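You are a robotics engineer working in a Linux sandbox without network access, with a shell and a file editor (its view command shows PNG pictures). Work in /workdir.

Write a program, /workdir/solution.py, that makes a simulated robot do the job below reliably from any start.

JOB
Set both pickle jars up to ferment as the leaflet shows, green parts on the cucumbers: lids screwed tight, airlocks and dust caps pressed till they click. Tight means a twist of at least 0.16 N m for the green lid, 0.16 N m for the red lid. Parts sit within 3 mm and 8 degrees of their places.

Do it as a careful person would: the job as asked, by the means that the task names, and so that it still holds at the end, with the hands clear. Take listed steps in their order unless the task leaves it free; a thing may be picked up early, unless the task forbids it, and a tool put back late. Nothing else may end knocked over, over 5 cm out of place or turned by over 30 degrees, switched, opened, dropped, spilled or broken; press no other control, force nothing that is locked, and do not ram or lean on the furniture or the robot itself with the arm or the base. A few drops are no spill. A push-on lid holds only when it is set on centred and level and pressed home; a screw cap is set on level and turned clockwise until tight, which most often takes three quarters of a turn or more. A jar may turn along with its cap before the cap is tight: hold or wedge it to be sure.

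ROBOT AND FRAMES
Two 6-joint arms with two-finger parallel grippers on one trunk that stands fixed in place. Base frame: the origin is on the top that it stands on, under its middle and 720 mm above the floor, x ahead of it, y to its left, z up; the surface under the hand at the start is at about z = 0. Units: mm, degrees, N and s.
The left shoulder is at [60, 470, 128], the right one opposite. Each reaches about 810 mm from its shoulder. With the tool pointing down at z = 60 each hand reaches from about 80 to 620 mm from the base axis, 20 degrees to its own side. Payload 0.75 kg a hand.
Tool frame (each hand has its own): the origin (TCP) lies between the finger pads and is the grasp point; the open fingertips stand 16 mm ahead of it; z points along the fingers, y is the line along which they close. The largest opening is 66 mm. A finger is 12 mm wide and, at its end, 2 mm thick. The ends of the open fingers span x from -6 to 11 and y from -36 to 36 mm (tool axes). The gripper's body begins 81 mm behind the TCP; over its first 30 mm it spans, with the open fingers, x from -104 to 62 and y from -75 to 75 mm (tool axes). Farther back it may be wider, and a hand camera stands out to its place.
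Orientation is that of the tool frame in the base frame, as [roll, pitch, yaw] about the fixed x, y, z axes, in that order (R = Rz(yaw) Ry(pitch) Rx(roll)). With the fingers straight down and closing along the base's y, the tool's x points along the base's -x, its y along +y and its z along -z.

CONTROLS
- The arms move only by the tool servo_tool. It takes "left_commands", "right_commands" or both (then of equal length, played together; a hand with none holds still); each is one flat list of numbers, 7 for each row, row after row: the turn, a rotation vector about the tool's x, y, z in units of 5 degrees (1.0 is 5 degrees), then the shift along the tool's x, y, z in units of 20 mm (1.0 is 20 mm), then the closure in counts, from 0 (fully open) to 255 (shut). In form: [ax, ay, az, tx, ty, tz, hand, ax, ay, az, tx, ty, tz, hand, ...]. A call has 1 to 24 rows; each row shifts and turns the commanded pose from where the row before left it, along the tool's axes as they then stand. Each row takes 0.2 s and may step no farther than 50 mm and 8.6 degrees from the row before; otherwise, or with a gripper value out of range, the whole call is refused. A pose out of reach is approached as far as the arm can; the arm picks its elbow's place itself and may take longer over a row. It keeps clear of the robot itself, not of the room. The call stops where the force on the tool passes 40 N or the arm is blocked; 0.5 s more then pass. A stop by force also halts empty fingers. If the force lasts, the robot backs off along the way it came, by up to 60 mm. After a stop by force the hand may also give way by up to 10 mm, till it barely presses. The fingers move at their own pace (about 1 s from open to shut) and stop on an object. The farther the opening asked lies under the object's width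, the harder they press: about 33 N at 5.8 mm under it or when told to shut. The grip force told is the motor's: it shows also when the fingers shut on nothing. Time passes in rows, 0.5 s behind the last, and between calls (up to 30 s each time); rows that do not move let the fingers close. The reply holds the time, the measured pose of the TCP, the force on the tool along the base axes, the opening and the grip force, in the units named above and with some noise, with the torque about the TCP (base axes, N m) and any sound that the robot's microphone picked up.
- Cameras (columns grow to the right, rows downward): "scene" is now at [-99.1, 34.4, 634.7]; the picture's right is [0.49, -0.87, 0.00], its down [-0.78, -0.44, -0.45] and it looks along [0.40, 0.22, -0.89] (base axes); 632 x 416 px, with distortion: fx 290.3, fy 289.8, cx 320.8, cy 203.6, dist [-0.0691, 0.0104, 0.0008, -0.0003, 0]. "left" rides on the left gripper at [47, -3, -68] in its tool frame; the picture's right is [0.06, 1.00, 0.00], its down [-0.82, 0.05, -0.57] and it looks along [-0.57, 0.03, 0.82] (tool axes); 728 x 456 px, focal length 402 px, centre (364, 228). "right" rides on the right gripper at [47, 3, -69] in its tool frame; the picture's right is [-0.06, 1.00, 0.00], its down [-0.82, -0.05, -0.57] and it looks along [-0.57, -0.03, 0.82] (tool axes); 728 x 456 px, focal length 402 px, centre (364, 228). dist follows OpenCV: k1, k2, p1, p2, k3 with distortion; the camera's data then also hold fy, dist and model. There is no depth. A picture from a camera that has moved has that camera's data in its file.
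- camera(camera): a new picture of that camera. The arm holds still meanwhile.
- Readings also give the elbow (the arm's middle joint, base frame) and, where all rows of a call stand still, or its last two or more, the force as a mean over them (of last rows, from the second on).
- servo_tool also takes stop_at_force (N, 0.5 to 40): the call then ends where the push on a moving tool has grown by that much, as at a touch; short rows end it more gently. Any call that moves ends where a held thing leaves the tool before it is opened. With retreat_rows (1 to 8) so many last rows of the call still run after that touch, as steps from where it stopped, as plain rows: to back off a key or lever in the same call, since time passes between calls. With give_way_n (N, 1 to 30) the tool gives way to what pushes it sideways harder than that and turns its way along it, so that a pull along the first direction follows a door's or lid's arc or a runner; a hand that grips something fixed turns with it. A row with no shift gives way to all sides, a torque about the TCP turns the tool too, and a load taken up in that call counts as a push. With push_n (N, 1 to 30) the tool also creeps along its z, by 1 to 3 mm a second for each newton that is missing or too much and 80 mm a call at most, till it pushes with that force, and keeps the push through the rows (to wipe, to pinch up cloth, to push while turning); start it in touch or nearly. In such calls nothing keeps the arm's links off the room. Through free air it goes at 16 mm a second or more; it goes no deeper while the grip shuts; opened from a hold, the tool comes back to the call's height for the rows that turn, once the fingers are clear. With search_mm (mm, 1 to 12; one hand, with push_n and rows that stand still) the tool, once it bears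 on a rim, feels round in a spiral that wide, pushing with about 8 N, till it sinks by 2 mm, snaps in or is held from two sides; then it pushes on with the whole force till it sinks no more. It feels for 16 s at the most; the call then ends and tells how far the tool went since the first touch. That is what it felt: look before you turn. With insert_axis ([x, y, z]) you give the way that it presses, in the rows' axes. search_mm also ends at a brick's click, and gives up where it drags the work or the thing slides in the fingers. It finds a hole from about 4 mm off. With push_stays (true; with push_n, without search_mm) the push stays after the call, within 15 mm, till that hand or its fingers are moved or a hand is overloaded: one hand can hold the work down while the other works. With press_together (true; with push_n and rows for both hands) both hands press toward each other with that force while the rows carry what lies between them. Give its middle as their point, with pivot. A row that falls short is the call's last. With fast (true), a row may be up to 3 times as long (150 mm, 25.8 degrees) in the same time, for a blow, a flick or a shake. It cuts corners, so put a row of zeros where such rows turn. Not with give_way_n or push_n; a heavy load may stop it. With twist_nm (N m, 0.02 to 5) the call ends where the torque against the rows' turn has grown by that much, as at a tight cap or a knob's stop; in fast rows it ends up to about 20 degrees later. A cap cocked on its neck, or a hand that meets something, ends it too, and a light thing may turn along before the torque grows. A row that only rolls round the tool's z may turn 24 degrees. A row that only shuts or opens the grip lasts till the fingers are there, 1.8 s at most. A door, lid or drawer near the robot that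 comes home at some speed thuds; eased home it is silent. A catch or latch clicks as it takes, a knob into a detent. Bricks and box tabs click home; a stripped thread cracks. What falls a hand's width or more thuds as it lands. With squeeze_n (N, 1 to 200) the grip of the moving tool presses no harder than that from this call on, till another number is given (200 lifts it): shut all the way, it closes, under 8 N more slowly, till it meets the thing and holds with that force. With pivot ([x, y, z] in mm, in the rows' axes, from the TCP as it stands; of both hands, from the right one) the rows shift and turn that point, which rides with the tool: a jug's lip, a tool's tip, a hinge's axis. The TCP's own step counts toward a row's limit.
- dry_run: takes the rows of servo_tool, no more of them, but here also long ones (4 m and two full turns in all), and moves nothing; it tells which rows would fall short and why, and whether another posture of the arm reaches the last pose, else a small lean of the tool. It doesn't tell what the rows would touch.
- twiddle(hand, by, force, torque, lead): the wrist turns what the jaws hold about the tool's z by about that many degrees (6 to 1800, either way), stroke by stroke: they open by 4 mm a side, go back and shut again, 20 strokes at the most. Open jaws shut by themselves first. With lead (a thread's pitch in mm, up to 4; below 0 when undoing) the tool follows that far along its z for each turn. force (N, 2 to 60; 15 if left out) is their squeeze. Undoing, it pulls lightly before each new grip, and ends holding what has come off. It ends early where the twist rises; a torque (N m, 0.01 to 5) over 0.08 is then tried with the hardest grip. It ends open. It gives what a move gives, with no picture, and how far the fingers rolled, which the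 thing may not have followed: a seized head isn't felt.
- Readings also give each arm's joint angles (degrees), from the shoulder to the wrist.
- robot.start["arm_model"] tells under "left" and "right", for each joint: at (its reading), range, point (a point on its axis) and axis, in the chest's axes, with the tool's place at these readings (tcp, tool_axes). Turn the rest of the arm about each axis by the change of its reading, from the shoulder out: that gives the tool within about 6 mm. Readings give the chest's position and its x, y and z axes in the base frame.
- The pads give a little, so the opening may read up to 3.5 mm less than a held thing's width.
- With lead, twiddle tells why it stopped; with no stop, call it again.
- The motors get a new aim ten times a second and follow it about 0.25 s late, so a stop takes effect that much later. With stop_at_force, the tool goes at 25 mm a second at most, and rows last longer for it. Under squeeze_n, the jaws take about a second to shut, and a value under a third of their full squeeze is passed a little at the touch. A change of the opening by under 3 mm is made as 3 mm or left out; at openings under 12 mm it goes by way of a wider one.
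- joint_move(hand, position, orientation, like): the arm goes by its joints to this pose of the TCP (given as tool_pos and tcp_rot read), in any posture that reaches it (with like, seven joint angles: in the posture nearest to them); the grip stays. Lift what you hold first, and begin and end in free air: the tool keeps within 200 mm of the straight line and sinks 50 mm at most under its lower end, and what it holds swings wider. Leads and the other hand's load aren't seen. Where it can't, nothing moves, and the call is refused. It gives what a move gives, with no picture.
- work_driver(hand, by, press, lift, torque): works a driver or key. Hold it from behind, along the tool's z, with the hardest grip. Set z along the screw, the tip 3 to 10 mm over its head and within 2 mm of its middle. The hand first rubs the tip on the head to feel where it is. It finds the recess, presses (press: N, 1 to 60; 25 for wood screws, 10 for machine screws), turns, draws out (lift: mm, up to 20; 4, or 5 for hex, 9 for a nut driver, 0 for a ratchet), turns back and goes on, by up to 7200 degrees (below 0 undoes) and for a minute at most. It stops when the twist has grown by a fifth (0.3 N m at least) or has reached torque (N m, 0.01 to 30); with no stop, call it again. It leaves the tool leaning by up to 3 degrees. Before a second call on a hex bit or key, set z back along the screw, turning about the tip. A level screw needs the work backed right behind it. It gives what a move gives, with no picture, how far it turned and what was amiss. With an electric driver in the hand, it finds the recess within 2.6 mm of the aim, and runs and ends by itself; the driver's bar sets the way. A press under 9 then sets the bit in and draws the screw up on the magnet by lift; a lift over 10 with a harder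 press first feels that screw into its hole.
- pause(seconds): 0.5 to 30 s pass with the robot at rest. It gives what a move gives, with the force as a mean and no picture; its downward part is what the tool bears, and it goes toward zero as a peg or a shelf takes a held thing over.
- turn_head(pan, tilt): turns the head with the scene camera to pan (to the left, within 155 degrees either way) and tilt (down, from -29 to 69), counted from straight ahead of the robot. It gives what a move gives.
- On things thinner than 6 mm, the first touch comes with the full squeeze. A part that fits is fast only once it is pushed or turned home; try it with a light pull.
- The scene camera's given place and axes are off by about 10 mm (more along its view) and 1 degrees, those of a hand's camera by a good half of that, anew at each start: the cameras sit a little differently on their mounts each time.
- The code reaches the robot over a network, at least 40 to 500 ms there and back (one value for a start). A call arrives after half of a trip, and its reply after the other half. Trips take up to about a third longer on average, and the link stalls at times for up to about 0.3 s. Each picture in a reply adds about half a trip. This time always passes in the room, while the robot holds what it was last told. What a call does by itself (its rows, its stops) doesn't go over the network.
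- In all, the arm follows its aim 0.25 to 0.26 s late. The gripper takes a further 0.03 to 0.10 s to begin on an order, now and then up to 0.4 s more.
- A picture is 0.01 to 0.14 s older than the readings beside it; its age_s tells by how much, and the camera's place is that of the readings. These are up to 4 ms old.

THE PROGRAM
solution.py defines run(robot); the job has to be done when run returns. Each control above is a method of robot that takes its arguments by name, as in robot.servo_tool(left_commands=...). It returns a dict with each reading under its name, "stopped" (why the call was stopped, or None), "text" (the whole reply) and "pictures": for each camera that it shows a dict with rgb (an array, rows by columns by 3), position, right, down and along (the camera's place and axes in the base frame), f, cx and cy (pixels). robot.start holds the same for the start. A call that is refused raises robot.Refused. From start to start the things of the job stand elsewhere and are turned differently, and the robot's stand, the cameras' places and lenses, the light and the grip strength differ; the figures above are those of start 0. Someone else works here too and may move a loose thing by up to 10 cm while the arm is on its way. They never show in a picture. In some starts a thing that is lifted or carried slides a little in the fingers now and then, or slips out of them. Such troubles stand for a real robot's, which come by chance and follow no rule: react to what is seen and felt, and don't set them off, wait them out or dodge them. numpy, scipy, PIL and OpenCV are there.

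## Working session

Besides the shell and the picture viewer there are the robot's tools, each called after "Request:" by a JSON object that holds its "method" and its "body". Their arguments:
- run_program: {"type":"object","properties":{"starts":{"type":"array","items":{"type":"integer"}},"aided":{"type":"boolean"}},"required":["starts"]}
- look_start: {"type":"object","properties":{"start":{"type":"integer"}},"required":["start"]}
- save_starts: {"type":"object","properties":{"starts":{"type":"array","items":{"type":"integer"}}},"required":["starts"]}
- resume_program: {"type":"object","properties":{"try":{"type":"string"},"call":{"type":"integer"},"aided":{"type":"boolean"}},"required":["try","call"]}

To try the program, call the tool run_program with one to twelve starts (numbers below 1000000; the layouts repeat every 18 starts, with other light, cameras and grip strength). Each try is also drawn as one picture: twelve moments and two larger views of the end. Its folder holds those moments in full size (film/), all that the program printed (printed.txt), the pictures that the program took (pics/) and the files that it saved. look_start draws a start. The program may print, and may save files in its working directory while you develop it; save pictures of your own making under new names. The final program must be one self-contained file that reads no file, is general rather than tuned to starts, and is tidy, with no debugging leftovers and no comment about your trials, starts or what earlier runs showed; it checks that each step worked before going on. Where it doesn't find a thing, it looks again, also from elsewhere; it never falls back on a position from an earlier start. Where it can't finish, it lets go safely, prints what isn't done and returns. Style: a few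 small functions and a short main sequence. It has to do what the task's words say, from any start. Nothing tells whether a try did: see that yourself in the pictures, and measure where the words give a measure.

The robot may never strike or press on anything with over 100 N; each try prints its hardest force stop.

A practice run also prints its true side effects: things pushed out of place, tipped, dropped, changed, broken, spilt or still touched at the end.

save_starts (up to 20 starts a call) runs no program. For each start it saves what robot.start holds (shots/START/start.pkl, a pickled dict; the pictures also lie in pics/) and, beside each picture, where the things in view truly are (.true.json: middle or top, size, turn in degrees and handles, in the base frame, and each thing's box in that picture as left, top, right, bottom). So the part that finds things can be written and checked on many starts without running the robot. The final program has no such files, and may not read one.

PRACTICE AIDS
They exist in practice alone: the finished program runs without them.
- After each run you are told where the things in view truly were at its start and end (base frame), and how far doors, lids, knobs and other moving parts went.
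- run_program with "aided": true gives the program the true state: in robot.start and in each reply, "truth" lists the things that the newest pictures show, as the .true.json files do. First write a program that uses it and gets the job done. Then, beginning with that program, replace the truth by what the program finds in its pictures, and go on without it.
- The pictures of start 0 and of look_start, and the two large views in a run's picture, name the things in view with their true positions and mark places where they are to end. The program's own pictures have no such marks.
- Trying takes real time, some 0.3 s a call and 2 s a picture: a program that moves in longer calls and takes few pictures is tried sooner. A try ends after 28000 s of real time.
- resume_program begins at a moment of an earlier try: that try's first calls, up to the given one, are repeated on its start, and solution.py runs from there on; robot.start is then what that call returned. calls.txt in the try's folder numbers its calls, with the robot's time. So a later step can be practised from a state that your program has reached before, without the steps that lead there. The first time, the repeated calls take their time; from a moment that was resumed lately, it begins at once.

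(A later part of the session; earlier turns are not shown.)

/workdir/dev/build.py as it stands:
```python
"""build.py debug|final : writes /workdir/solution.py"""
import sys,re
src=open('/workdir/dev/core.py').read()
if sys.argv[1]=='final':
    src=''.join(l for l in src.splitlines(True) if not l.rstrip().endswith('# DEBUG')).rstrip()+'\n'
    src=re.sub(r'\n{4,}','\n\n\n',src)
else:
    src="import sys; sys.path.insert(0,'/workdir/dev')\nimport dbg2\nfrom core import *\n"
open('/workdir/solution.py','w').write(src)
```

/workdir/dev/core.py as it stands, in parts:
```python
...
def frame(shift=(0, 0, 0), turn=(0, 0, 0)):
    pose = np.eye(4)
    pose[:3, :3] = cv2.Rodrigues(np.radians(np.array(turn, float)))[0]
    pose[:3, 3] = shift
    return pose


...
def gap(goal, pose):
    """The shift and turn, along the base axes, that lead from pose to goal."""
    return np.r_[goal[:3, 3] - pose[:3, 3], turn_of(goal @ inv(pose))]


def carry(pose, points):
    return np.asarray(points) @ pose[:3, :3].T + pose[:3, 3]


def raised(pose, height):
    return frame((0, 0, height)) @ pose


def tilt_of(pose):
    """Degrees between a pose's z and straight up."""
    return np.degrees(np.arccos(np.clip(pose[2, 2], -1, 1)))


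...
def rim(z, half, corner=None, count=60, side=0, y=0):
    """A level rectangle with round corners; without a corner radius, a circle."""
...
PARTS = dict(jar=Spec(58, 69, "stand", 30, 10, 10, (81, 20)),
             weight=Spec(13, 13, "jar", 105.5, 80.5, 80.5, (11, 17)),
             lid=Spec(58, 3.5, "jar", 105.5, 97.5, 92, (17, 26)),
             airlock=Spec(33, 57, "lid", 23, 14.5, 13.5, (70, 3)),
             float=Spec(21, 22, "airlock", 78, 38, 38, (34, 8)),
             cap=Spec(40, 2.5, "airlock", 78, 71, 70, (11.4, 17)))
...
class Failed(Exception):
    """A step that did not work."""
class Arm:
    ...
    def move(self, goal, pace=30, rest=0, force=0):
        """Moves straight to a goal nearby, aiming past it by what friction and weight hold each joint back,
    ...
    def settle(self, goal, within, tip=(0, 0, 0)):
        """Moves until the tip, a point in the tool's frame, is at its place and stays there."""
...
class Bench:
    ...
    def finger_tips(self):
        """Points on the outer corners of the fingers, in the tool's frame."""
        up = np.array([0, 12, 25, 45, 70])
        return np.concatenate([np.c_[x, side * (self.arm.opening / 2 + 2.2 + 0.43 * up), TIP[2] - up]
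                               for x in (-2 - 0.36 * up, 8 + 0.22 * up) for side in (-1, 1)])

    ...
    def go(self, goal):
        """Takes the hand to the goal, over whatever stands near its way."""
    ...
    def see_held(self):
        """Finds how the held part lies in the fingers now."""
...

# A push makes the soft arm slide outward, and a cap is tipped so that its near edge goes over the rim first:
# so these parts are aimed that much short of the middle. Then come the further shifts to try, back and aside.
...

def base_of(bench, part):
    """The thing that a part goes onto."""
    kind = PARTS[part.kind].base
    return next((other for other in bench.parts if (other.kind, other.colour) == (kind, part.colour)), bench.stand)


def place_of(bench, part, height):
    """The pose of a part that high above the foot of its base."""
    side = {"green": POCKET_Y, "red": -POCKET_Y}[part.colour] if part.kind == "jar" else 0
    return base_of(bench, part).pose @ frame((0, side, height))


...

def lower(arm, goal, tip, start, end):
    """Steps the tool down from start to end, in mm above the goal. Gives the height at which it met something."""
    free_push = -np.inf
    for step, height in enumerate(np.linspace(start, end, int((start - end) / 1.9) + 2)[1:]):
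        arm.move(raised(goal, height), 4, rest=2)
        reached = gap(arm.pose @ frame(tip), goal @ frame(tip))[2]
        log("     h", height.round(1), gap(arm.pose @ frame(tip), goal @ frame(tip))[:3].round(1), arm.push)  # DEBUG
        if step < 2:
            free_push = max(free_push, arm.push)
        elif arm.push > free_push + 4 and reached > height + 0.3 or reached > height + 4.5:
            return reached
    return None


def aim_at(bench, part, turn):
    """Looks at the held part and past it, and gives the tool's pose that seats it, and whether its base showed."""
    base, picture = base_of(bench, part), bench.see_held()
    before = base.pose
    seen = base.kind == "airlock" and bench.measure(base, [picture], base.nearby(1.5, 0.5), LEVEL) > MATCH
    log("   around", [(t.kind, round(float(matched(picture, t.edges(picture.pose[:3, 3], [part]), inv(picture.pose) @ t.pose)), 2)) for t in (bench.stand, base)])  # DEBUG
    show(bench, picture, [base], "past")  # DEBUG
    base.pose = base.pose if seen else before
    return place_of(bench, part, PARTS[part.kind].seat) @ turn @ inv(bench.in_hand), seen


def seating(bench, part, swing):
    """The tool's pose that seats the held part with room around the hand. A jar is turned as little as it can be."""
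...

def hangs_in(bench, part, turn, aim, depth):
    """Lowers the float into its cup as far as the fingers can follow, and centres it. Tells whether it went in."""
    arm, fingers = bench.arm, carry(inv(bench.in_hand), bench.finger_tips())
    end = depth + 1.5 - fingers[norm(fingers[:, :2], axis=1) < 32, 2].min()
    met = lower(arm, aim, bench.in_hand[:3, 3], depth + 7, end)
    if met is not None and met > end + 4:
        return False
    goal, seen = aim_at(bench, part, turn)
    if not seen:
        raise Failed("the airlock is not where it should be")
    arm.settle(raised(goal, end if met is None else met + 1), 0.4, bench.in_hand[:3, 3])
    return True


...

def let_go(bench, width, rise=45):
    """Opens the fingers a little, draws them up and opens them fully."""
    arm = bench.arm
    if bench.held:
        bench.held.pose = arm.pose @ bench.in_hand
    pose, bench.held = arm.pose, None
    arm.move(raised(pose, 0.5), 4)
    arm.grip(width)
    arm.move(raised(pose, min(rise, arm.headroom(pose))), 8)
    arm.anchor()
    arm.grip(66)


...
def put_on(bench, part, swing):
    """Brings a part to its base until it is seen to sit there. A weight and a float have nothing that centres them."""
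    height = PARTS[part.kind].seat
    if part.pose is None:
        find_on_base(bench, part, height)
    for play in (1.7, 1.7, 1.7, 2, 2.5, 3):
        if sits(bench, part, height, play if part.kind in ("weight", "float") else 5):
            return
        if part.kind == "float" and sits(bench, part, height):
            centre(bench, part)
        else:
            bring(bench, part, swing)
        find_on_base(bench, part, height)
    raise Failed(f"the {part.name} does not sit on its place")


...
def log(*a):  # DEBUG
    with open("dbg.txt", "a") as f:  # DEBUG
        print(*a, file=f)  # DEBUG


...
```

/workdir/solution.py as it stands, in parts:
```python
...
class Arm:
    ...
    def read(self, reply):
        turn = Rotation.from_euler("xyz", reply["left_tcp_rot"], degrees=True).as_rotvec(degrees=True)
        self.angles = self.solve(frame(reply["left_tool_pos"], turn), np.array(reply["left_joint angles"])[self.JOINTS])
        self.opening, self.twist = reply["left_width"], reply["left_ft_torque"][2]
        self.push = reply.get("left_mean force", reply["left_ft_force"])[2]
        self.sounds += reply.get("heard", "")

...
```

```bash
cd /workdir && cp dev/final_047.py solution.py
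cat > /tmp/an54.py <<'E'
import glob,re,numpy as np,collections,sys
R=collections.defaultdict(list)
for d in sorted(glob.glob('/workdir/runs/%s_*'%sys.argv[1])):
    L=open(d+'/dbg.txt').read().split('\n'); last={}; hops=0
    for l in L:
        w=l.split()
        if l.startswith('CYCLE'): hops=0
        if 'HOP' in l: hops+=1
        if l.startswith('MISHAP'): print(d[-3:],l[:110])
        if l.startswith('RESULT') and w[2]=='found':
            if w[1] in last: last.pop(w[1])['found']=np.array(w[3:5],float)
        elif l.startswith('RESULT'):
            v=np.array(w[3:],float); r=dict(run=d[-3:],c=w[1],o=v[:2],t0=v[2:4],t1=v[4:6],bear=v[6],seat=v[7:],hops=hops); last[w[1]]=r; R[w[2]].append(r)
for k,rs in sorted(R.items()):
    ok=[r for r in rs if r['t1'][0]<9]
    def rad(r,v): b=np.radians(r['bear']); return np.array([v@(np.cos(b),np.sin(b)),v@(-np.sin(b),np.cos(b))])
    s=np.array([rad(r,r['t1']-r['o']) for r in ok]); f=np.array([rad(r,r['found']-r['o']) for r in rs if 'found' in r])
    print(k,len(rs),'hops',collections.Counter(r['hops'] for r in rs).most_common())
    print('   true shift mean',s.mean(0).round(2),'sd',s.std(0).round(2),'| on+off mean',f.mean(0).round(2),'sd',f.std(0).round(2),'big',np.sort(np.hypot(*f.T))[-8:].round(1))
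    print('   end |t1|',collections.Counter(np.hypot(*r['t1']).round(1) for r in ok).most_common(), 'seat z',np.percentile([r['seat'][2] for r in rs],[0,50,100]))
E
python /tmp/an54.py 054
```

```text
400 MISHAP A green the green cap is not in the fingers
401 MISHAP red float 0 the red float is not in the fingers 1020.4 0.0
401 MISHAP F green stopped in row 12 (left hand): the held thing left the tool; the commanded pose is now the meas
404 MISHAP A green the green cap is not in the fingers
405 MISHAP green lid 0 the green lid does not go in 424.3 57.2
407 MISHAP E red the red cap is not where it should be
408 MISHAP green lid 0 the green lid does not go in 403.0 57.1
408 MISHAP green lid 1 the green lid does not go in 606.4 57.5
410 MISHAP red jar 0 stopped in row 8 (left hand): the held thing left the tool; the commanded pose is now the mea
A 46 hops [(0, 40), (1, 4), (2, 2)]
   true shift mean [-0.42  0.06] sd [1.   0.51] | on+off mean [-0.63  0.1 ] sd [0.94 0.34] big [1.6 1.6 1.7 1.8 1.8 1.9 2.5 3. ]
   end |t1| [(np.float64(1.0), 17), (np.float64(1.4), 10), (np.float64(2.2), 8), (np.float64(0.0), 6), (np.float64(2.0), 2), (np.float64(2.8), 2), (np.float64(3.6), 1)] seat z [-1.9  0.2  1. ]
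C 48 hops [(0, 48)]
   true shift mean [-0.01 -0.  ] sd [0.46 0.41] | on+off mean [-0.28  0.03] sd [0.51 0.25] big [0.9 0.9 0.9 1.1 1.2 1.3 1.5 1.9]
   end |t1| [(np.float64(1.0), 26), (np.float64(0.0), 12), (np.float64(1.4), 10)] seat z [-1.8  0.3  1. ]
E 47 hops [(0, 46), (3, 1)]
   true shift mean [-0.07  0.07] sd [0.45 0.46] | on+off mean [-0.21 -0.01] sd [0.48 0.27] big [0.9 1.  1.1 1.1 1.2 1.3 1.3 1.4]
   end |t1| [(np.float64(1.0), 17), (np.float64(1.4), 16), (np.float64(0.0), 14)] seat z [-1.6  0.2  0.8]
F 47 hops [(0, 42), (1, 2), (4, 1), (3, 1), (2, 1)]
   true shift mean [0.04 0.1 ] sd [0.53 0.46] | on+off mean [-0.14 -0.03] sd [0.48 0.24] big [0.8 0.8 0.8 1.  1.  1.  1.3 1.4]
   end |t1| [(np.float64(1.0), 18), (np.float64(1.4), 15), (np.float64(0.0), 13), (np.float64(2.2), 1)] seat z [-2.   0.2  2.5]
```

```bash
cd /workdir; cat > /tmp/lids.py <<'E'
import glob,re,sys,numpy as np
for d in sorted(glob.glob('/workdir/runs/%s_*'%sys.argv[1])):
    out=[]; cur=None
    for l in open(d+'/dbg.txt'):
        if l.startswith('CYCLE'): break
        if l.startswith('PICK'): w=l.split(); cur=[w[1][0]+w[2][:3],0]; out.append(cur)
        if 'HOP' in l: cur[1]+=1
    print(d[-3:],' '.join('%s:%d'%tuple(c) for c in out if c[1] or c[0][1:] in('lid',)), '| picks',len(out))
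E
python /tmp/lids.py 054; awk '/PICK green lid/{p++} p==1' runs/054_start408/dbg.txt | grep -E "^     h|HOP|in hand|around|MISHAP|AT " | tr -s ' ' | awk '/^ h/{a=b;b=c;c=$0;next} /HOP/{print a b c; print; next} {print}' | cut -c1-150 | head -50
```

```text
400 glid:0 rlid:0 | picks 11
401 glid:2 rlid:0 | picks 11
402 glid:0 rlid:0 | picks 10
403 glid:0 rlid:0 | picks 10
404 glid:0 rlid:0 | picks 10
405 glid:7 glid:0 rlid:0 | picks 12
406 glid:4 rlid:0 | picks 11
407 glid:0 rlid:0 | picks 11
408 glid:7 glid:7 glid:3 rlid:3 | picks 12
409 glid:0 rlid:0 | picks 10
410 glid:0 rlid:0 | picks 12
411 glid:3 rlid:0 | picks 10
 AT green lid [224.79 353.32 11.6 ] 0.99
 in hand [ 2.6 -0.05 17.87] [ -0.1 0.1 -57.3] 57.1
 in hand [ 2.69 -0.08 17.7 ] [ -0.5 0.2 -57.3] 57.1
 around [('stand', 0.69), ('jar', 0.0)]
 h 9.5 [0.3 0.2 9.4] 1.37 h 7.7 [0.2 0.1 7.6] 1.1 h 5.8 [ 0.3 -0.3 7.5] 7.47
 HOP 0 0
 in hand [ 2.7 -0.09 17.7 ] [ -0.6 0.2 -57.3] 57.1
 around [('stand', 0.55), ('jar', 0.0)]
 h 7.7 [0.8 0.1 8.1] 1.6 h 5.8 [ 0.9 -0.1 7.6] 4.8 h 4.0 [1.1 0. 7.6] 13.22
 HOP 0.5 0
 in hand [ 2.83 -0.09 17.7 ] [ -1.5 0.4 -57.3] 57.1
 around [('stand', 0.67), ('jar', 0.0)]
 h 9.5 [ 0.2 -0.4 9.9] 1.74 h 7.7 [ 0.3 -0.1 7.6] 1.88 h 5.8 [ 0.1 -0.3 7.5] 6.76
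 HOP 0 0.8
 in hand [ 2.88 -0.1 17.66] [ -1.7 0.4 -57.3] 57.1
 around [('stand', 0.71), ('jar', 0.0)]
 h 9.5 [-0.1 -0.1 9.8] 0.75 h 7.7 [-0.4 -0.3 8. ] 1.64 h 5.8 [ 0. -0.4 7.2] 6.49
 HOP 0 -0.8
 in hand [ 2.89 -0.1 17.66] [ -1.7 0.4 -57.3] 57.1
 around [('stand', 0.66), ('jar', 0.0)]
 h 7.7 [0.3 0.7 8.6] 1.08 h 5.8 [0.3 0. 7.7] 5.23 h 4.0 [ 0.6 -0.5 7.3] 13.53
 HOP -0.9 0
 in hand [ 2.99 -0.11 17.71] [ -2.5 0.5 -57.2] 57.1
 around [('stand', 0.56), ('jar', 0.0)]
 h 9.5 [-0.1 -1.7 9.5] 1.55 h 7.7 [-0.3 -1.8 7.6] 1.06 h 5.8 [ 0.3 -1.3 7.2] 5.77
 HOP 1.3 0
 in hand [ 3.04 -0.12 17.63] [ -2.7 0.5 -57.2] 57.1
 around [('stand', 0.64), ('jar', 0.0)]
 h 7.7 [ 0.2 -0.7 7.9] 3.82 h 5.8 [ 0.2 -0.6 8. ] 3.85 h 4.0 [ 0.2 -0.8 7.5] 9.65
 HOP -1.5 0
MISHAP green lid 0 the green lid does not go in 403.0 57.1
 in hand [ 3.11 -0.13 17.74] [ -3.4 0.6 -57.2] 57.1
 AT green jar [331.93 250.32 21.75] 0.77
```

```bash
cd /workdir && python - <<'E'
import glob,numpy as np
for V in 'CE':
    P=[]
    for d in sorted(glob.glob('runs/054_*')):
        v=None
        for l in open(d+'/dbg.txt'):
            if l.startswith('CYCLE'): v=l.split()[1]
            if 'PATH' in l and v==V:
                p=np.array([w.split('/') for w in l.split()[1:]],float)
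                if len(p)==(7 if V=='C' else 8): P.append(p)
    P=np.array(P); print(V,len(P)); print(P.mean(0).round(1).T); print(P.std(0).round(1).T); print('max force',np.sort(P[:,:,3].max(1))[-12:], 'end z',np.sort(P[:,-1,0])[[0,-3,-2,-1]])
E
for s in 408 405 406; do echo $s; grep -E "AT green jar|TRUTH|SEAT green (jar|lid)|PICK green lid" runs/054_start$s/dbg.txt | head -24 | tr -s ' ' | cut -c1-110 | tr '\n' ';'; echo; done; cat dev/dbg2.py | head -40
```

```text
C 48
[[ 8.2  6.5  6.   6.4  5.2  4.   2.6]
 [ 1.3  1.3  0.9 -0.   0.   0.   0.2]
 [ 0.2  0.1  0.   0.   0.2  0.   0.1]
 [ 1.4  1.7 -0.8 -2.1 -2.  -1.9 -2. ]]
[[0.7 0.6 1.  0.9 0.8 1.  0.8]
 [0.4 0.4 0.5 0.5 0.4 0.4 0.5]
 [0.5 0.4 0.5 0.5 0.4 0.4 0.4]
 [0.7 0.7 1.4 0.4 0.5 0.9 0.8]]
max force [2. 2. 2. 2. 2. 2. 2. 2. 3. 3. 3. 4.] end z [0.8 3.9 4.2 4.4]
E 47
[[ 8.2  6.   5.6  5.7  4.7  3.7  2.4  2.2]
 [ 1.8  1.5  1.2 -0.  -0.4  0.   0.1 -0.2]
 [ 0.1  0.   0.1  0.   0.   0.   0.   0. ]
 [ 1.5  1.8 -2.  -2.  -2.1 -2.  -2.  -0.4]]
[[0.9 0.8 0.9 0.8 0.8 0.9 0.7 0.7]
 [0.4 0.4 0.6 0.4 0.4 0.4 0.4 0.5]
 [0.4 0.5 0.4 0.5 0.4 0.4 0.3 0.3]
 [0.7 0.8 0.5 0.4 0.4 0.5 0.5 2. ]]
max force [2. 2. 2. 2. 2. 3. 3. 3. 4. 4. 5. 5.] end z [-0.3  3.1  3.7  3.7]
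408
 AT green jar [318.99 375.77 11.57] 0.86; AT green jar [331.41 250.9 21.62] 0.86; SEAT green jar [ 0.1 0.1 -0.6 -0. 0. 0.9]; TRUTH [('jar', [329.0, 240.0, 75.0], -90.0, 0)]; TRUTH [('jar', [330.0, 130.0, 75.0], -90.0, 0)]; AT green jar [331.54 251.05 22.02] 0.91; TRUTH [('jar', [329.0, 240.0, 75.0], -89.0, 0), ('weight', [330.0, 240.0, 114.0], -39.0, 0)]; TRUTH [('jar', [330.0, 130.0, 75.0], -90.0, 0), ('weight', [330.0, 130.0, 114.0], 22.0, 0)]; AT green jar [331.67 250.89 21.99] 0.8;PICK green lid heading 15.0 tilt 0.0 own 0.0 room 18.0; AT green jar [331.93 250.32 21.75] 0.77;PICK green lid heading 15.0 tilt 0.0 own 0.0 room 18.0; AT green jar [332.25 249.83 21.91] 0.74;PICK green lid heading -45.0 tilt 0.0 own 0.0 room 10.0; SEAT green lid [ 0.6 -0.1 -0.1 -0. 0. 0. ]; TRUTH [('jar', [330.0, 239.0, 75.0], -89.0, 0), ('weight', [330.0, 239.0, 114.0], -38.0, 0), ('lid', [330.0, ; SEAT green lid [ 0.5 0.2 1.4 -0. 0. 0. ]; TRUTH [('jar', [331.0, 239.0, 75.0], -93.0, 0), ('weight', [330.0, 240.0, 114.0], -43.0, 0), ('lid', [331.0, ; TRUTH [('jar', [330.0, 130.0, 75.0], -90.0, 0), ('weight', [330.0, 130.0, 114.0], 22.0, 0), ('lid', [330.0, 1; TRUTH [('jar', [331.0, 129.0, 75.0], -93.0, 0), ('weight', [331.0, 129.0, 114.0], 18.0, 0), ('lid', [331.0, 1; TRUTH [('jar', [331.0, 240.0, 75.0], -93.0, 0), ('weight', [331.0, 240.0, 114.0], -43.0, 0), ('lid', [331.0, ; TRUTH [('jar', [331.0, 240.0, 75.0], -93.0, 0), ('weight', [331.0, 240.0, 114.0], -43.0, 0), ('lid', [331.0, ; TRUTH [('jar', [331.0, 129.0, 75.0], -93.0, 0), ('weight', [331.0, 129.0, 114.0], 18.0, 0), ('lid', [331.0, 1; TRUTH [('jar', [331.0, 129.0, 75.0], -93.0, 0), ('weight', [331.0, 129.0, 114.0], 18.0, 0), ('lid', [331.0, 1;
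405
 AT green jar [322.79 371.14 11.87] 0.81; AT green jar [334.15 247.51 21.63] 0.86; SEAT green jar [ 0.5 0.9 -0.7 -0. 0. -0.1]; TRUTH [('jar', [330.0, 241.0, 75.0], -89.0, 0)]; TRUTH [('jar', [330.0, 130.0, 75.0], -90.0, 0)]; AT green jar [334.34 247.74 21.9 ] 0.87; TRUTH [('jar', [330.0, 241.0, 75.0], -89.0, 0), ('weight', [330.0, 242.0, 114.0], -39.0, 0)]; TRUTH [('jar', [330.0, 130.0, 75.0], -90.0, 0), ('weight', [332.0, 130.0, 114.0], 22.0, 0)]; TRUTH [('jar', [330.0, 130.0, 75.0], -90.0, 0), ('weight', [331.0, 130.0, 114.0], 11.0, 0)]; AT green jar [334.44 247.46 21.82] 0.83;PICK green lid heading 15.0 tilt 0.0 own 0.0 room 18.0; AT green jar [334.67 247.03 22.12] 0.82;PICK green lid heading 15.0 tilt 0.0 own 0.0 room 18.0; SEAT green lid [ 1. 0.1 -0.3 -0. 0. 0. ]; TRUTH [('jar', [331.0, 240.0, 75.0], -90.0, 0), ('weight', [331.0, 242.0, 114.0], -39.0, 0), ('lid', [331.0, ; SEAT green lid [ 1.7 -1.1 0.1 -0. 0. 0.1]; TRUTH [('jar', [332.0, 239.0, 75.0], -94.0, 0), ('weight', [333.0, 241.0, 114.0], -43.0, 0), ('lid', [332.0, ; TRUTH [('jar', [331.0, 129.0, 75.0], -90.0, 0), ('weight', [332.0, 130.0, 114.0], 11.0, 0), ('lid', [331.0, 1; TRUTH [('jar', [331.0, 130.0, 75.0], -94.0, 0), ('weight', [332.0, 130.0, 114.0], 7.0, 0), ('lid', [331.0, 13; TRUTH [('jar', [333.0, 240.0, 75.0], -94.0, 0), ('weight', [333.0, 241.0, 114.0], -44.0, 0), ('lid', [333.0, ; TRUTH [('jar', [333.0, 240.0, 75.0], -94.0, 0), ('weight', [333.0, 241.0, 114.0], -44.0, 0), ('lid', [333.0, ; TRUTH [('jar', [331.0, 130.0, 75.0], -93.0, 0), ('weight', [332.0, 131.0, 114.0], 7.0, 0), ('lid', [331.0, 13; TRUTH [('jar', [331.0, 130.0, 75.0], -93.0, 0), ('weight', [332.0, 131.0, 114.0], 7.0, 0), ('lid', [331.0, 13; TRUTH [('jar', [333.0, 240.0, 75.0], -94.0, 0), ('weight', [333.0, 241.0, 114.0], -44.0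, 0), ('float', [332.0;
406
 AT green jar [318.61 368.26 12.42] 0.88; AT green jar [329.04 243.81 22.37] 0.92; SEAT green jar [-0.2 0.1 -0.3 0. 0. -0.6]; TRUTH [('jar', [330.0, 240.0, 75.0], -90.0, 0)]; TRUTH [('jar', [331.0, 130.0, 75.0], -90.0, 0)]; AT green jar [328.85 243.86 21.99] 0.92; TRUTH [('jar', [330.0, 240.0, 75.0], -90.0, 0), ('weight', [328.0, 238.0, 114.0], -119.0, 0)]; AT green jar [329.08 244. 22.06] 0.8; TRUTH [('jar', [330.0, 240.0, 75.0], -90.0, 0), ('weight', [331.0, 241.0, 114.0], -119.0, 0)]; TRUTH [('jar', [331.0, 129.0, 75.0], -90.0, 0), ('weight', [331.0, 129.0, 114.0], 22.0, 0)]; AT green jar [329.13 243.75 21.94] 0.81;PICK green lid heading 15.0 tilt 0.0 own 0.0 room 19.0; SEAT green lid [-0.3 -0.1 0.3 -0. 0. -0. ]; TRUTH [('jar', [330.0, 240.0, 75.0], -90.0, 0), ('weight', [329.0, 242.0, 114.0], -119.0, 0), ('lid', [330.0,; SEAT green lid [ 2.1 -0.4 1.1 0. 0. -0.1]; TRUTH [('jar', [332.0, 240.0, 75.0], -94.0, 0), ('weight', [331.0, 241.0, 114.0], -123.0, 0), ('lid', [332.0,; TRUTH [('jar', [332.0, 129.0, 75.0], -91.0, 0), ('weight', [332.0, 129.0, 114.0], 21.0, 0), ('lid', [332.0, 1; TRUTH [('jar', [331.0, 130.0, 75.0], -94.0, 0), ('weight', [331.0, 130.0, 114.0], 18.0, 0), ('lid', [331.0, 1; TRUTH [('jar', [333.0, 240.0, 75.0], -94.0, 0), ('weight', [332.0, 242.0, 114.0], -123.0, 0), ('lid', [333.0,; TRUTH [('jar', [333.0, 240.0, 75.0], -94.0, 0), ('weight', [332.0, 242.0, 114.0], -123.0, 0), ('lid', [333.0,; TRUTH [('jar', [331.0, 130.0, 75.0], -94.0, 0), ('weight', [331.0, 130.0, 114.0], 18.0, 0), ('lid', [331.0, 1; TRUTH [('jar', [331.0, 130.0, 75.0], -94.0, 0), ('weight', [331.0, 130.0, 114.0], 18.0, 0), ('lid', [331.0, 1; TRUTH [('jar', [333.0, 240.0, 75.0], -94.0, 0), ('weight', [332.0, 242.0, 114.0], -123.0, 0), ('float', [331.; TRUTH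 [('jar', [333.0, 240.0, 75.0], -94.0, 0), ('weight', [332.0, 242.0, 114.0], -123.0, 0), ('float', [333.;
import numpy as np, cv2, pickle
from numpy.linalg import inv
np.set_printoptions(suppress=True, linewidth=200, precision=2)
def log(*a):
    with open("dbg.txt","a") as f: print(*a,file=f)
cnt=[0]
def show(b,pic,things,tag=''):
    cnt[0]+=1
    im=pic.rgb[...,::-1].copy()
    for t in things:
        if t.pose is None: continue
        E=t.edges(pic.pose[:3,3],[b.held])
        if not len(E): continue
        for u in pic.project(E,inv(pic.pose)@t.pose)[0]:
            if abs(u).max()<1500: cv2.circle(im,tuple(np.round(u*16).astype(int)),12,(255,60,0),-1,cv2.LINE_AA,4)
    cv2.imwrite(f'ov{cnt[0]:03d}_{things[0].name}_{tag}.jpg'.replace(' ','_'),im)
def truth(pic,part):
    tr=getattr(pic,'truth',None)
    if not tr: return
    tr=tr['things'] if isinstance(tr,dict) else tr
    log('    TRUTH',[(t['name'].split()[-1],t['centre'],t['yaw'],t['tilt']) for t in tr if 'yaw' in t and np.hypot(*(np.array(t['centre'][:2])-part.pose[:2,3]))<30])
def save(b,name):
    b.last=None; r=b.robot; rep=b.arm.reply; mis=getattr(b,"mishaps",None); b.mishaps=b.robot=b.arm.robot=b.arm.reply=None
    pickle.dump(b,open(f'state_{name}.pkl'.replace(' ','_'),'wb')); b.robot=b.arm.robot=r; b.arm.reply=rep; b.mishaps=mis
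    log('=== STEP',name,'time',rep['time_s'])
def scene(b):
    r=b.robot.camera(camera='scene'); cnt[0]+=1
    cv2.imwrite(f'ov{cnt[0]:03d}_scene.jpg',r['pictures']['scene']['rgb'][...,::-1])
    tr=r.get('truth')
    if tr:
        tr=tr['things'] if isinstance(tr,dict) else tr
        log('    SCENE',[(t['name'],[int(v) for v in t['centre']],t.get('tilt')) for t in tr if 'yaw' in t])
```

```bash
cd /workdir && cat > /tmp/wts.py <<'E'
import glob,re,sys,numpy as np
for d in sorted(glob.glob('/workdir/runs/%s_*'%sys.argv[1])):
    o={'g':[],'r':[]}; seat=None
    for l in open(d+'/dbg.txt'):
        if l.startswith('CYCLE'): break
        if 'SEAT' in l: seat=l.split('[')[0].split()[1:]; sv=np.array(l.split('[')[1].rstrip(']\n').split(),float)
        if 'TRUTH' in l:
            T={t[0]:np.array(t[1]) for t in eval(l.split('TRUTH')[1])}
            if 'weight' in T and 'jar' in T:
                v='%d,%d'%tuple((T['weight']-T['jar'])[:2]); c=seat[0][0]
                if seat[1]=='weight': o[c].append('[m%.1f,%.1f t%s]'%(*sv[:2],v))
                elif not o[c][-1].rstrip(']').endswith(v): o[c].append(seat[1][0]+':'+v)
    print(d[-3:],*o['g'],' | ',*o['r'])
E
python /tmp/wts.py 054
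```

```text
400 [m1.2,-1.8 t1,-1] [m0.5,-0.7 t1,-1] a:0,0 f:1,-1  |  [m0.2,-0.7 t1,0] l:0,0 a:1,0
401 [m0.4,-0.5 t1,0] l:0,0 l:1,0 a:1,1  |  [m0.2,-0.6 t0,-1] l:1,-1
402 [m-0.2,1.0 t0,1]  |  [m1.2,-0.2 t2,0] l:1,-1 l:2,0
403 [m-0.2,-0.1 t0,0] l:-1,-1 l:-1,0  |  [m-0.1,-0.3 t0,0] l:0,-1 l:-1,0 a:0,0 f:-1,0
404 [m0.6,-0.3 t1,0] l:0,0 l:1,-1 a:0,-1 f:0,0  |  [m0.1,0.2 t-1,1] l:0,1 l:-1,2 a:0,1
405 [m0.3,0.7 t0,1] l:0,2 l:1,2 a:0,1 f:1,1  |  [m1.9,-0.4 t2,0] [m1.0,-0.1 t1,0] l:1,1 l:1,0 a:1,1 f:2,1 f:1,1
406 [m-1.1,-2.0 t-2,-2] [m0.8,-0.2 t1,1] l:-1,2 l:-1,1 a:-1,2  |  [m-0.0,-0.7 t0,0]
407 [m0.1,-2.0 t0,-2] [m0.6,0.3 t1,0] l:0,1 a:1,0  |  [m0.2,-0.6 t0,0] l:1,0 l:0,0
408 [m-0.1,-0.0 t1,0] l:0,0 l:-1,1 a:0,0  |  [m0.0,-0.0 t0,0] f:0,-1
409 [m-0.3,0.7 t0,1] l:0,0 l:0,1 a:0,0 f:0,1  |  [m0.6,0.1 t1,0] l:0,0 l:1,0 a:0,0
410 [m-0.6,-1.9 t0,-2] [m-0.1,-0.0 t0,0] l:-1,0 l:0,-1 a:0,0  |  [m-1.3,0.7 t-1,1] a:-1,2
411 [m0.8,0.2 t1,0] l:1,1 l:0,0 a:0,1  |  [m1.0,-0.3 t1,0]
```

```bash
cd /workdir && python - <<'E'
s=open('dev/core.py').read()
def rep(a,b):
    global s
    assert s.count(a)==1,(s.count(a),a)
    s=s.replace(a,b)
def between(a,b,new):
    global s
    i=s.index(a); j=s.index(b,i); s=s[:i]+new+s[j:]
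between("# A push makes the soft arm slide outward","def base_of",'''# A lid or a cap is hooked on, so as not to jolt the jar: it comes down short of the middle and tipped (mm, degrees),
# its near edge going over the rim first, and is then drawn to the middle and levelled.
HOOKS = dict(lid=(1.8, 6), cap=(1.3, 9))
# The steps of that way: the height above the rim, and the shares that are left of the shortfall and of the tilt.
WAY_IN = [(7, 1, 1), (5.1, 1, 1), (3.2, 1, 1), (1.2, 1, 1), (-0.7, 1, 1), (-0.8, 0.3, 1), (-0.9, -0.4, 0.9),
          (-2.4, -0.3, 0.67), (-3.8, -0.15, 0.33), (-5.4, 0, 0)]
HOPS = [(0, 0), (0.7, 0), (0, 0.9), (0, -0.9), (-0.9, 0), (1.5, 0), (-1.6, 0)]      # shifts to try: back and aside


''')
between("def lower(","def aim_at",'''def lower(arm, goal, tip, start, end, lead=()):
    """Steps the tool through the lead's poses, then down from start to end, in mm above the goal.
    Gives the height at which it met something."""
    free_push, heights = -np.inf, np.linspace(start, end, int(np.ceil((start - end) / 1.9)) + 1)[1:]
    for step, pose in enumerate([*lead, *(raised(goal, height) for height in heights)]):
        arm.move(pose, 1, rest=2)
        behind = gap(arm.pose @ frame(tip), pose @ frame(tip))[2]
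        log("     h", gap(pose @ frame(tip), goal @ frame(tip))[2].round(1), gap(arm.pose @ frame(tip), goal @ frame(tip))[:3].round(1), arm.push)  # DEBUG
        if step < 2:
            free_push = max(free_push, arm.push)
        elif arm.push > free_push + 4 and behind > 0.3 or behind > 4.5:
            return gap(arm.pose @ frame(tip), goal @ frame(tip))[2]
    return None


''')
between("def hangs_in(","def let_go",'''def hangs_in(bench, part, goal, depth, turn):
    """Lowers the float into its cup as far as the fingers can follow, and centres it. Tells whether it went in."""
    arm, tip, fingers = bench.arm, bench.in_hand[:3, 3], carry(inv(bench.in_hand), bench.finger_tips())
    end = depth + 1.5 - fingers[norm(fingers[:, :2], axis=1) < 32, 2].min()
    arm.settle(raised(goal, depth + 7), 0.6, tip)
    met = lower(arm, goal, tip, depth + 7, end)
    if met is not None and met > end + 4:
        return False
    goal, seen = aim_at(bench, part, turn)
    if not seen:
        raise Failed("the airlock is not where it should be")
    arm.settle(raised(goal, end if met is None else met + 1), 0.4, bench.in_hand[:3, 3])
    return True


def goes_in(bench, part, goal, depth):
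    """Lowers the held part onto its seat; a cap, whose touch would rock the jar, to just above it.
    Tells whether it got past the rim."""
    arm, tip, (short, tilt) = bench.arm, bench.in_hand[:3, 3], HOOKS.get(part.kind, (0, 0))
    back = np.cross((0, 0, short), goal[:3, 1])
    first, *lead = (frame(a * back) @ raised(goal, depth + height) @ frame(tip, (0, -b * tilt, 0)) @ frame(-tip)
                    for height, a, b in WAY_IN)
    arm.settle(first, 0.6, tip)
    start = depth + WAY_IN[-1][0]
    met = lower(arm, goal, tip, start, start if part.kind == "cap" else -7, lead)
    if met is not None:
        return met < min(depth / 2, 4)
    if part.kind != "cap":
        raise Failed(f"the {part.name} meets nothing at its place")
    bench.see_held()
    log("     levelled", gap(part.pose, place_of(bench, part, PARTS["cap"].seat))[:3].round(1), tilt_of(part.pose).round(1), arm.push)  # DEBUG
    return tilt_of(part.pose) < 5


def insert(bench, part, swing):
    """Carries the held part to its base and lowers it in; where it meets the rim, tries again close by."""
    spec, planned = PARTS[part.kind], seating(bench, part, swing)
    depth, turn = spec.entry - spec.seat, inv(place_of(bench, part, spec.seat)) @ planned @ bench.in_hand
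    bench.go(raised(planned, depth + 16))
    for back, aside in HOPS:
        goal = aim_at(bench, part, turn)[0]
        if norm(gap(goal, planned)[3:]) > 20:
            raise Failed(f"the {part.name} has turned in the fingers")
        aim = frame(np.cross((0, 0, back), goal[:3, 1]) + aside * goal[:3, 1]) @ goal
        if hangs_in(bench, part, aim, depth, turn) if part.kind == "float" else goes_in(bench, part, aim, depth):
            return
        log("   HOP", back, aside)  # DEBUG
        bench.arm.move(raised(goal, depth + 14), 6)
    raise Failed(f"the {part.name} does not go in")


''')
rep("for play in (1.7, 1.7, 1.7, 2, 2.5, 3):","for play in (1.4, 1.4, 1.4, 1.8, 2.3, 2.8):")
open('dev/core.py','w').write(s)
E
grep -n "AIM_SHORT\|CAP_TILT\|lower(" dev/core.py; cat dev/chk.py; python dev/build.py final && python dev/chk.py; cp dev/final_047.py solution.py
```

```text
970:def lower(arm, goal, tip, start, end, lead=()):
1015:    met = lower(arm, goal, tip, depth + 7, end)
1034:    met = lower(arm, goal, tip, start, start if part.kind == "cap" else -7, lead)
1114:    return lower(arm, goal, TIP, start, -6) is not None
1182:    lower(arm, goal, TIP, margin, -10)
1298:            lower(arm, arm.pose, TIP, 0, -arm.pose[2, 3])
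import ast,builtins,dis,types
src=open('/workdir/solution.py').read(); ns={}; code=compile(src,'s','exec'); exec(code,ns)
def walk(c):
    for i in dis.get_instructions(c):
        if i.opname=='LOAD_GLOBAL' and i.argval not in ns and not hasattr(builtins,i.argval): print('UNDEF',i.argval,c.co_qualname,i.positions.lineno)
    for k in c.co_consts:
        if isinstance(k,types.CodeType): walk(k)
walk(code); print('checked; longest line',max(map(len,src.splitlines())))
checked; longest line 120
```

```bash
cd /workdir && python dev/build.py debug && cp dev/core.py dev/core_055.py
```

```text
(no output)
```

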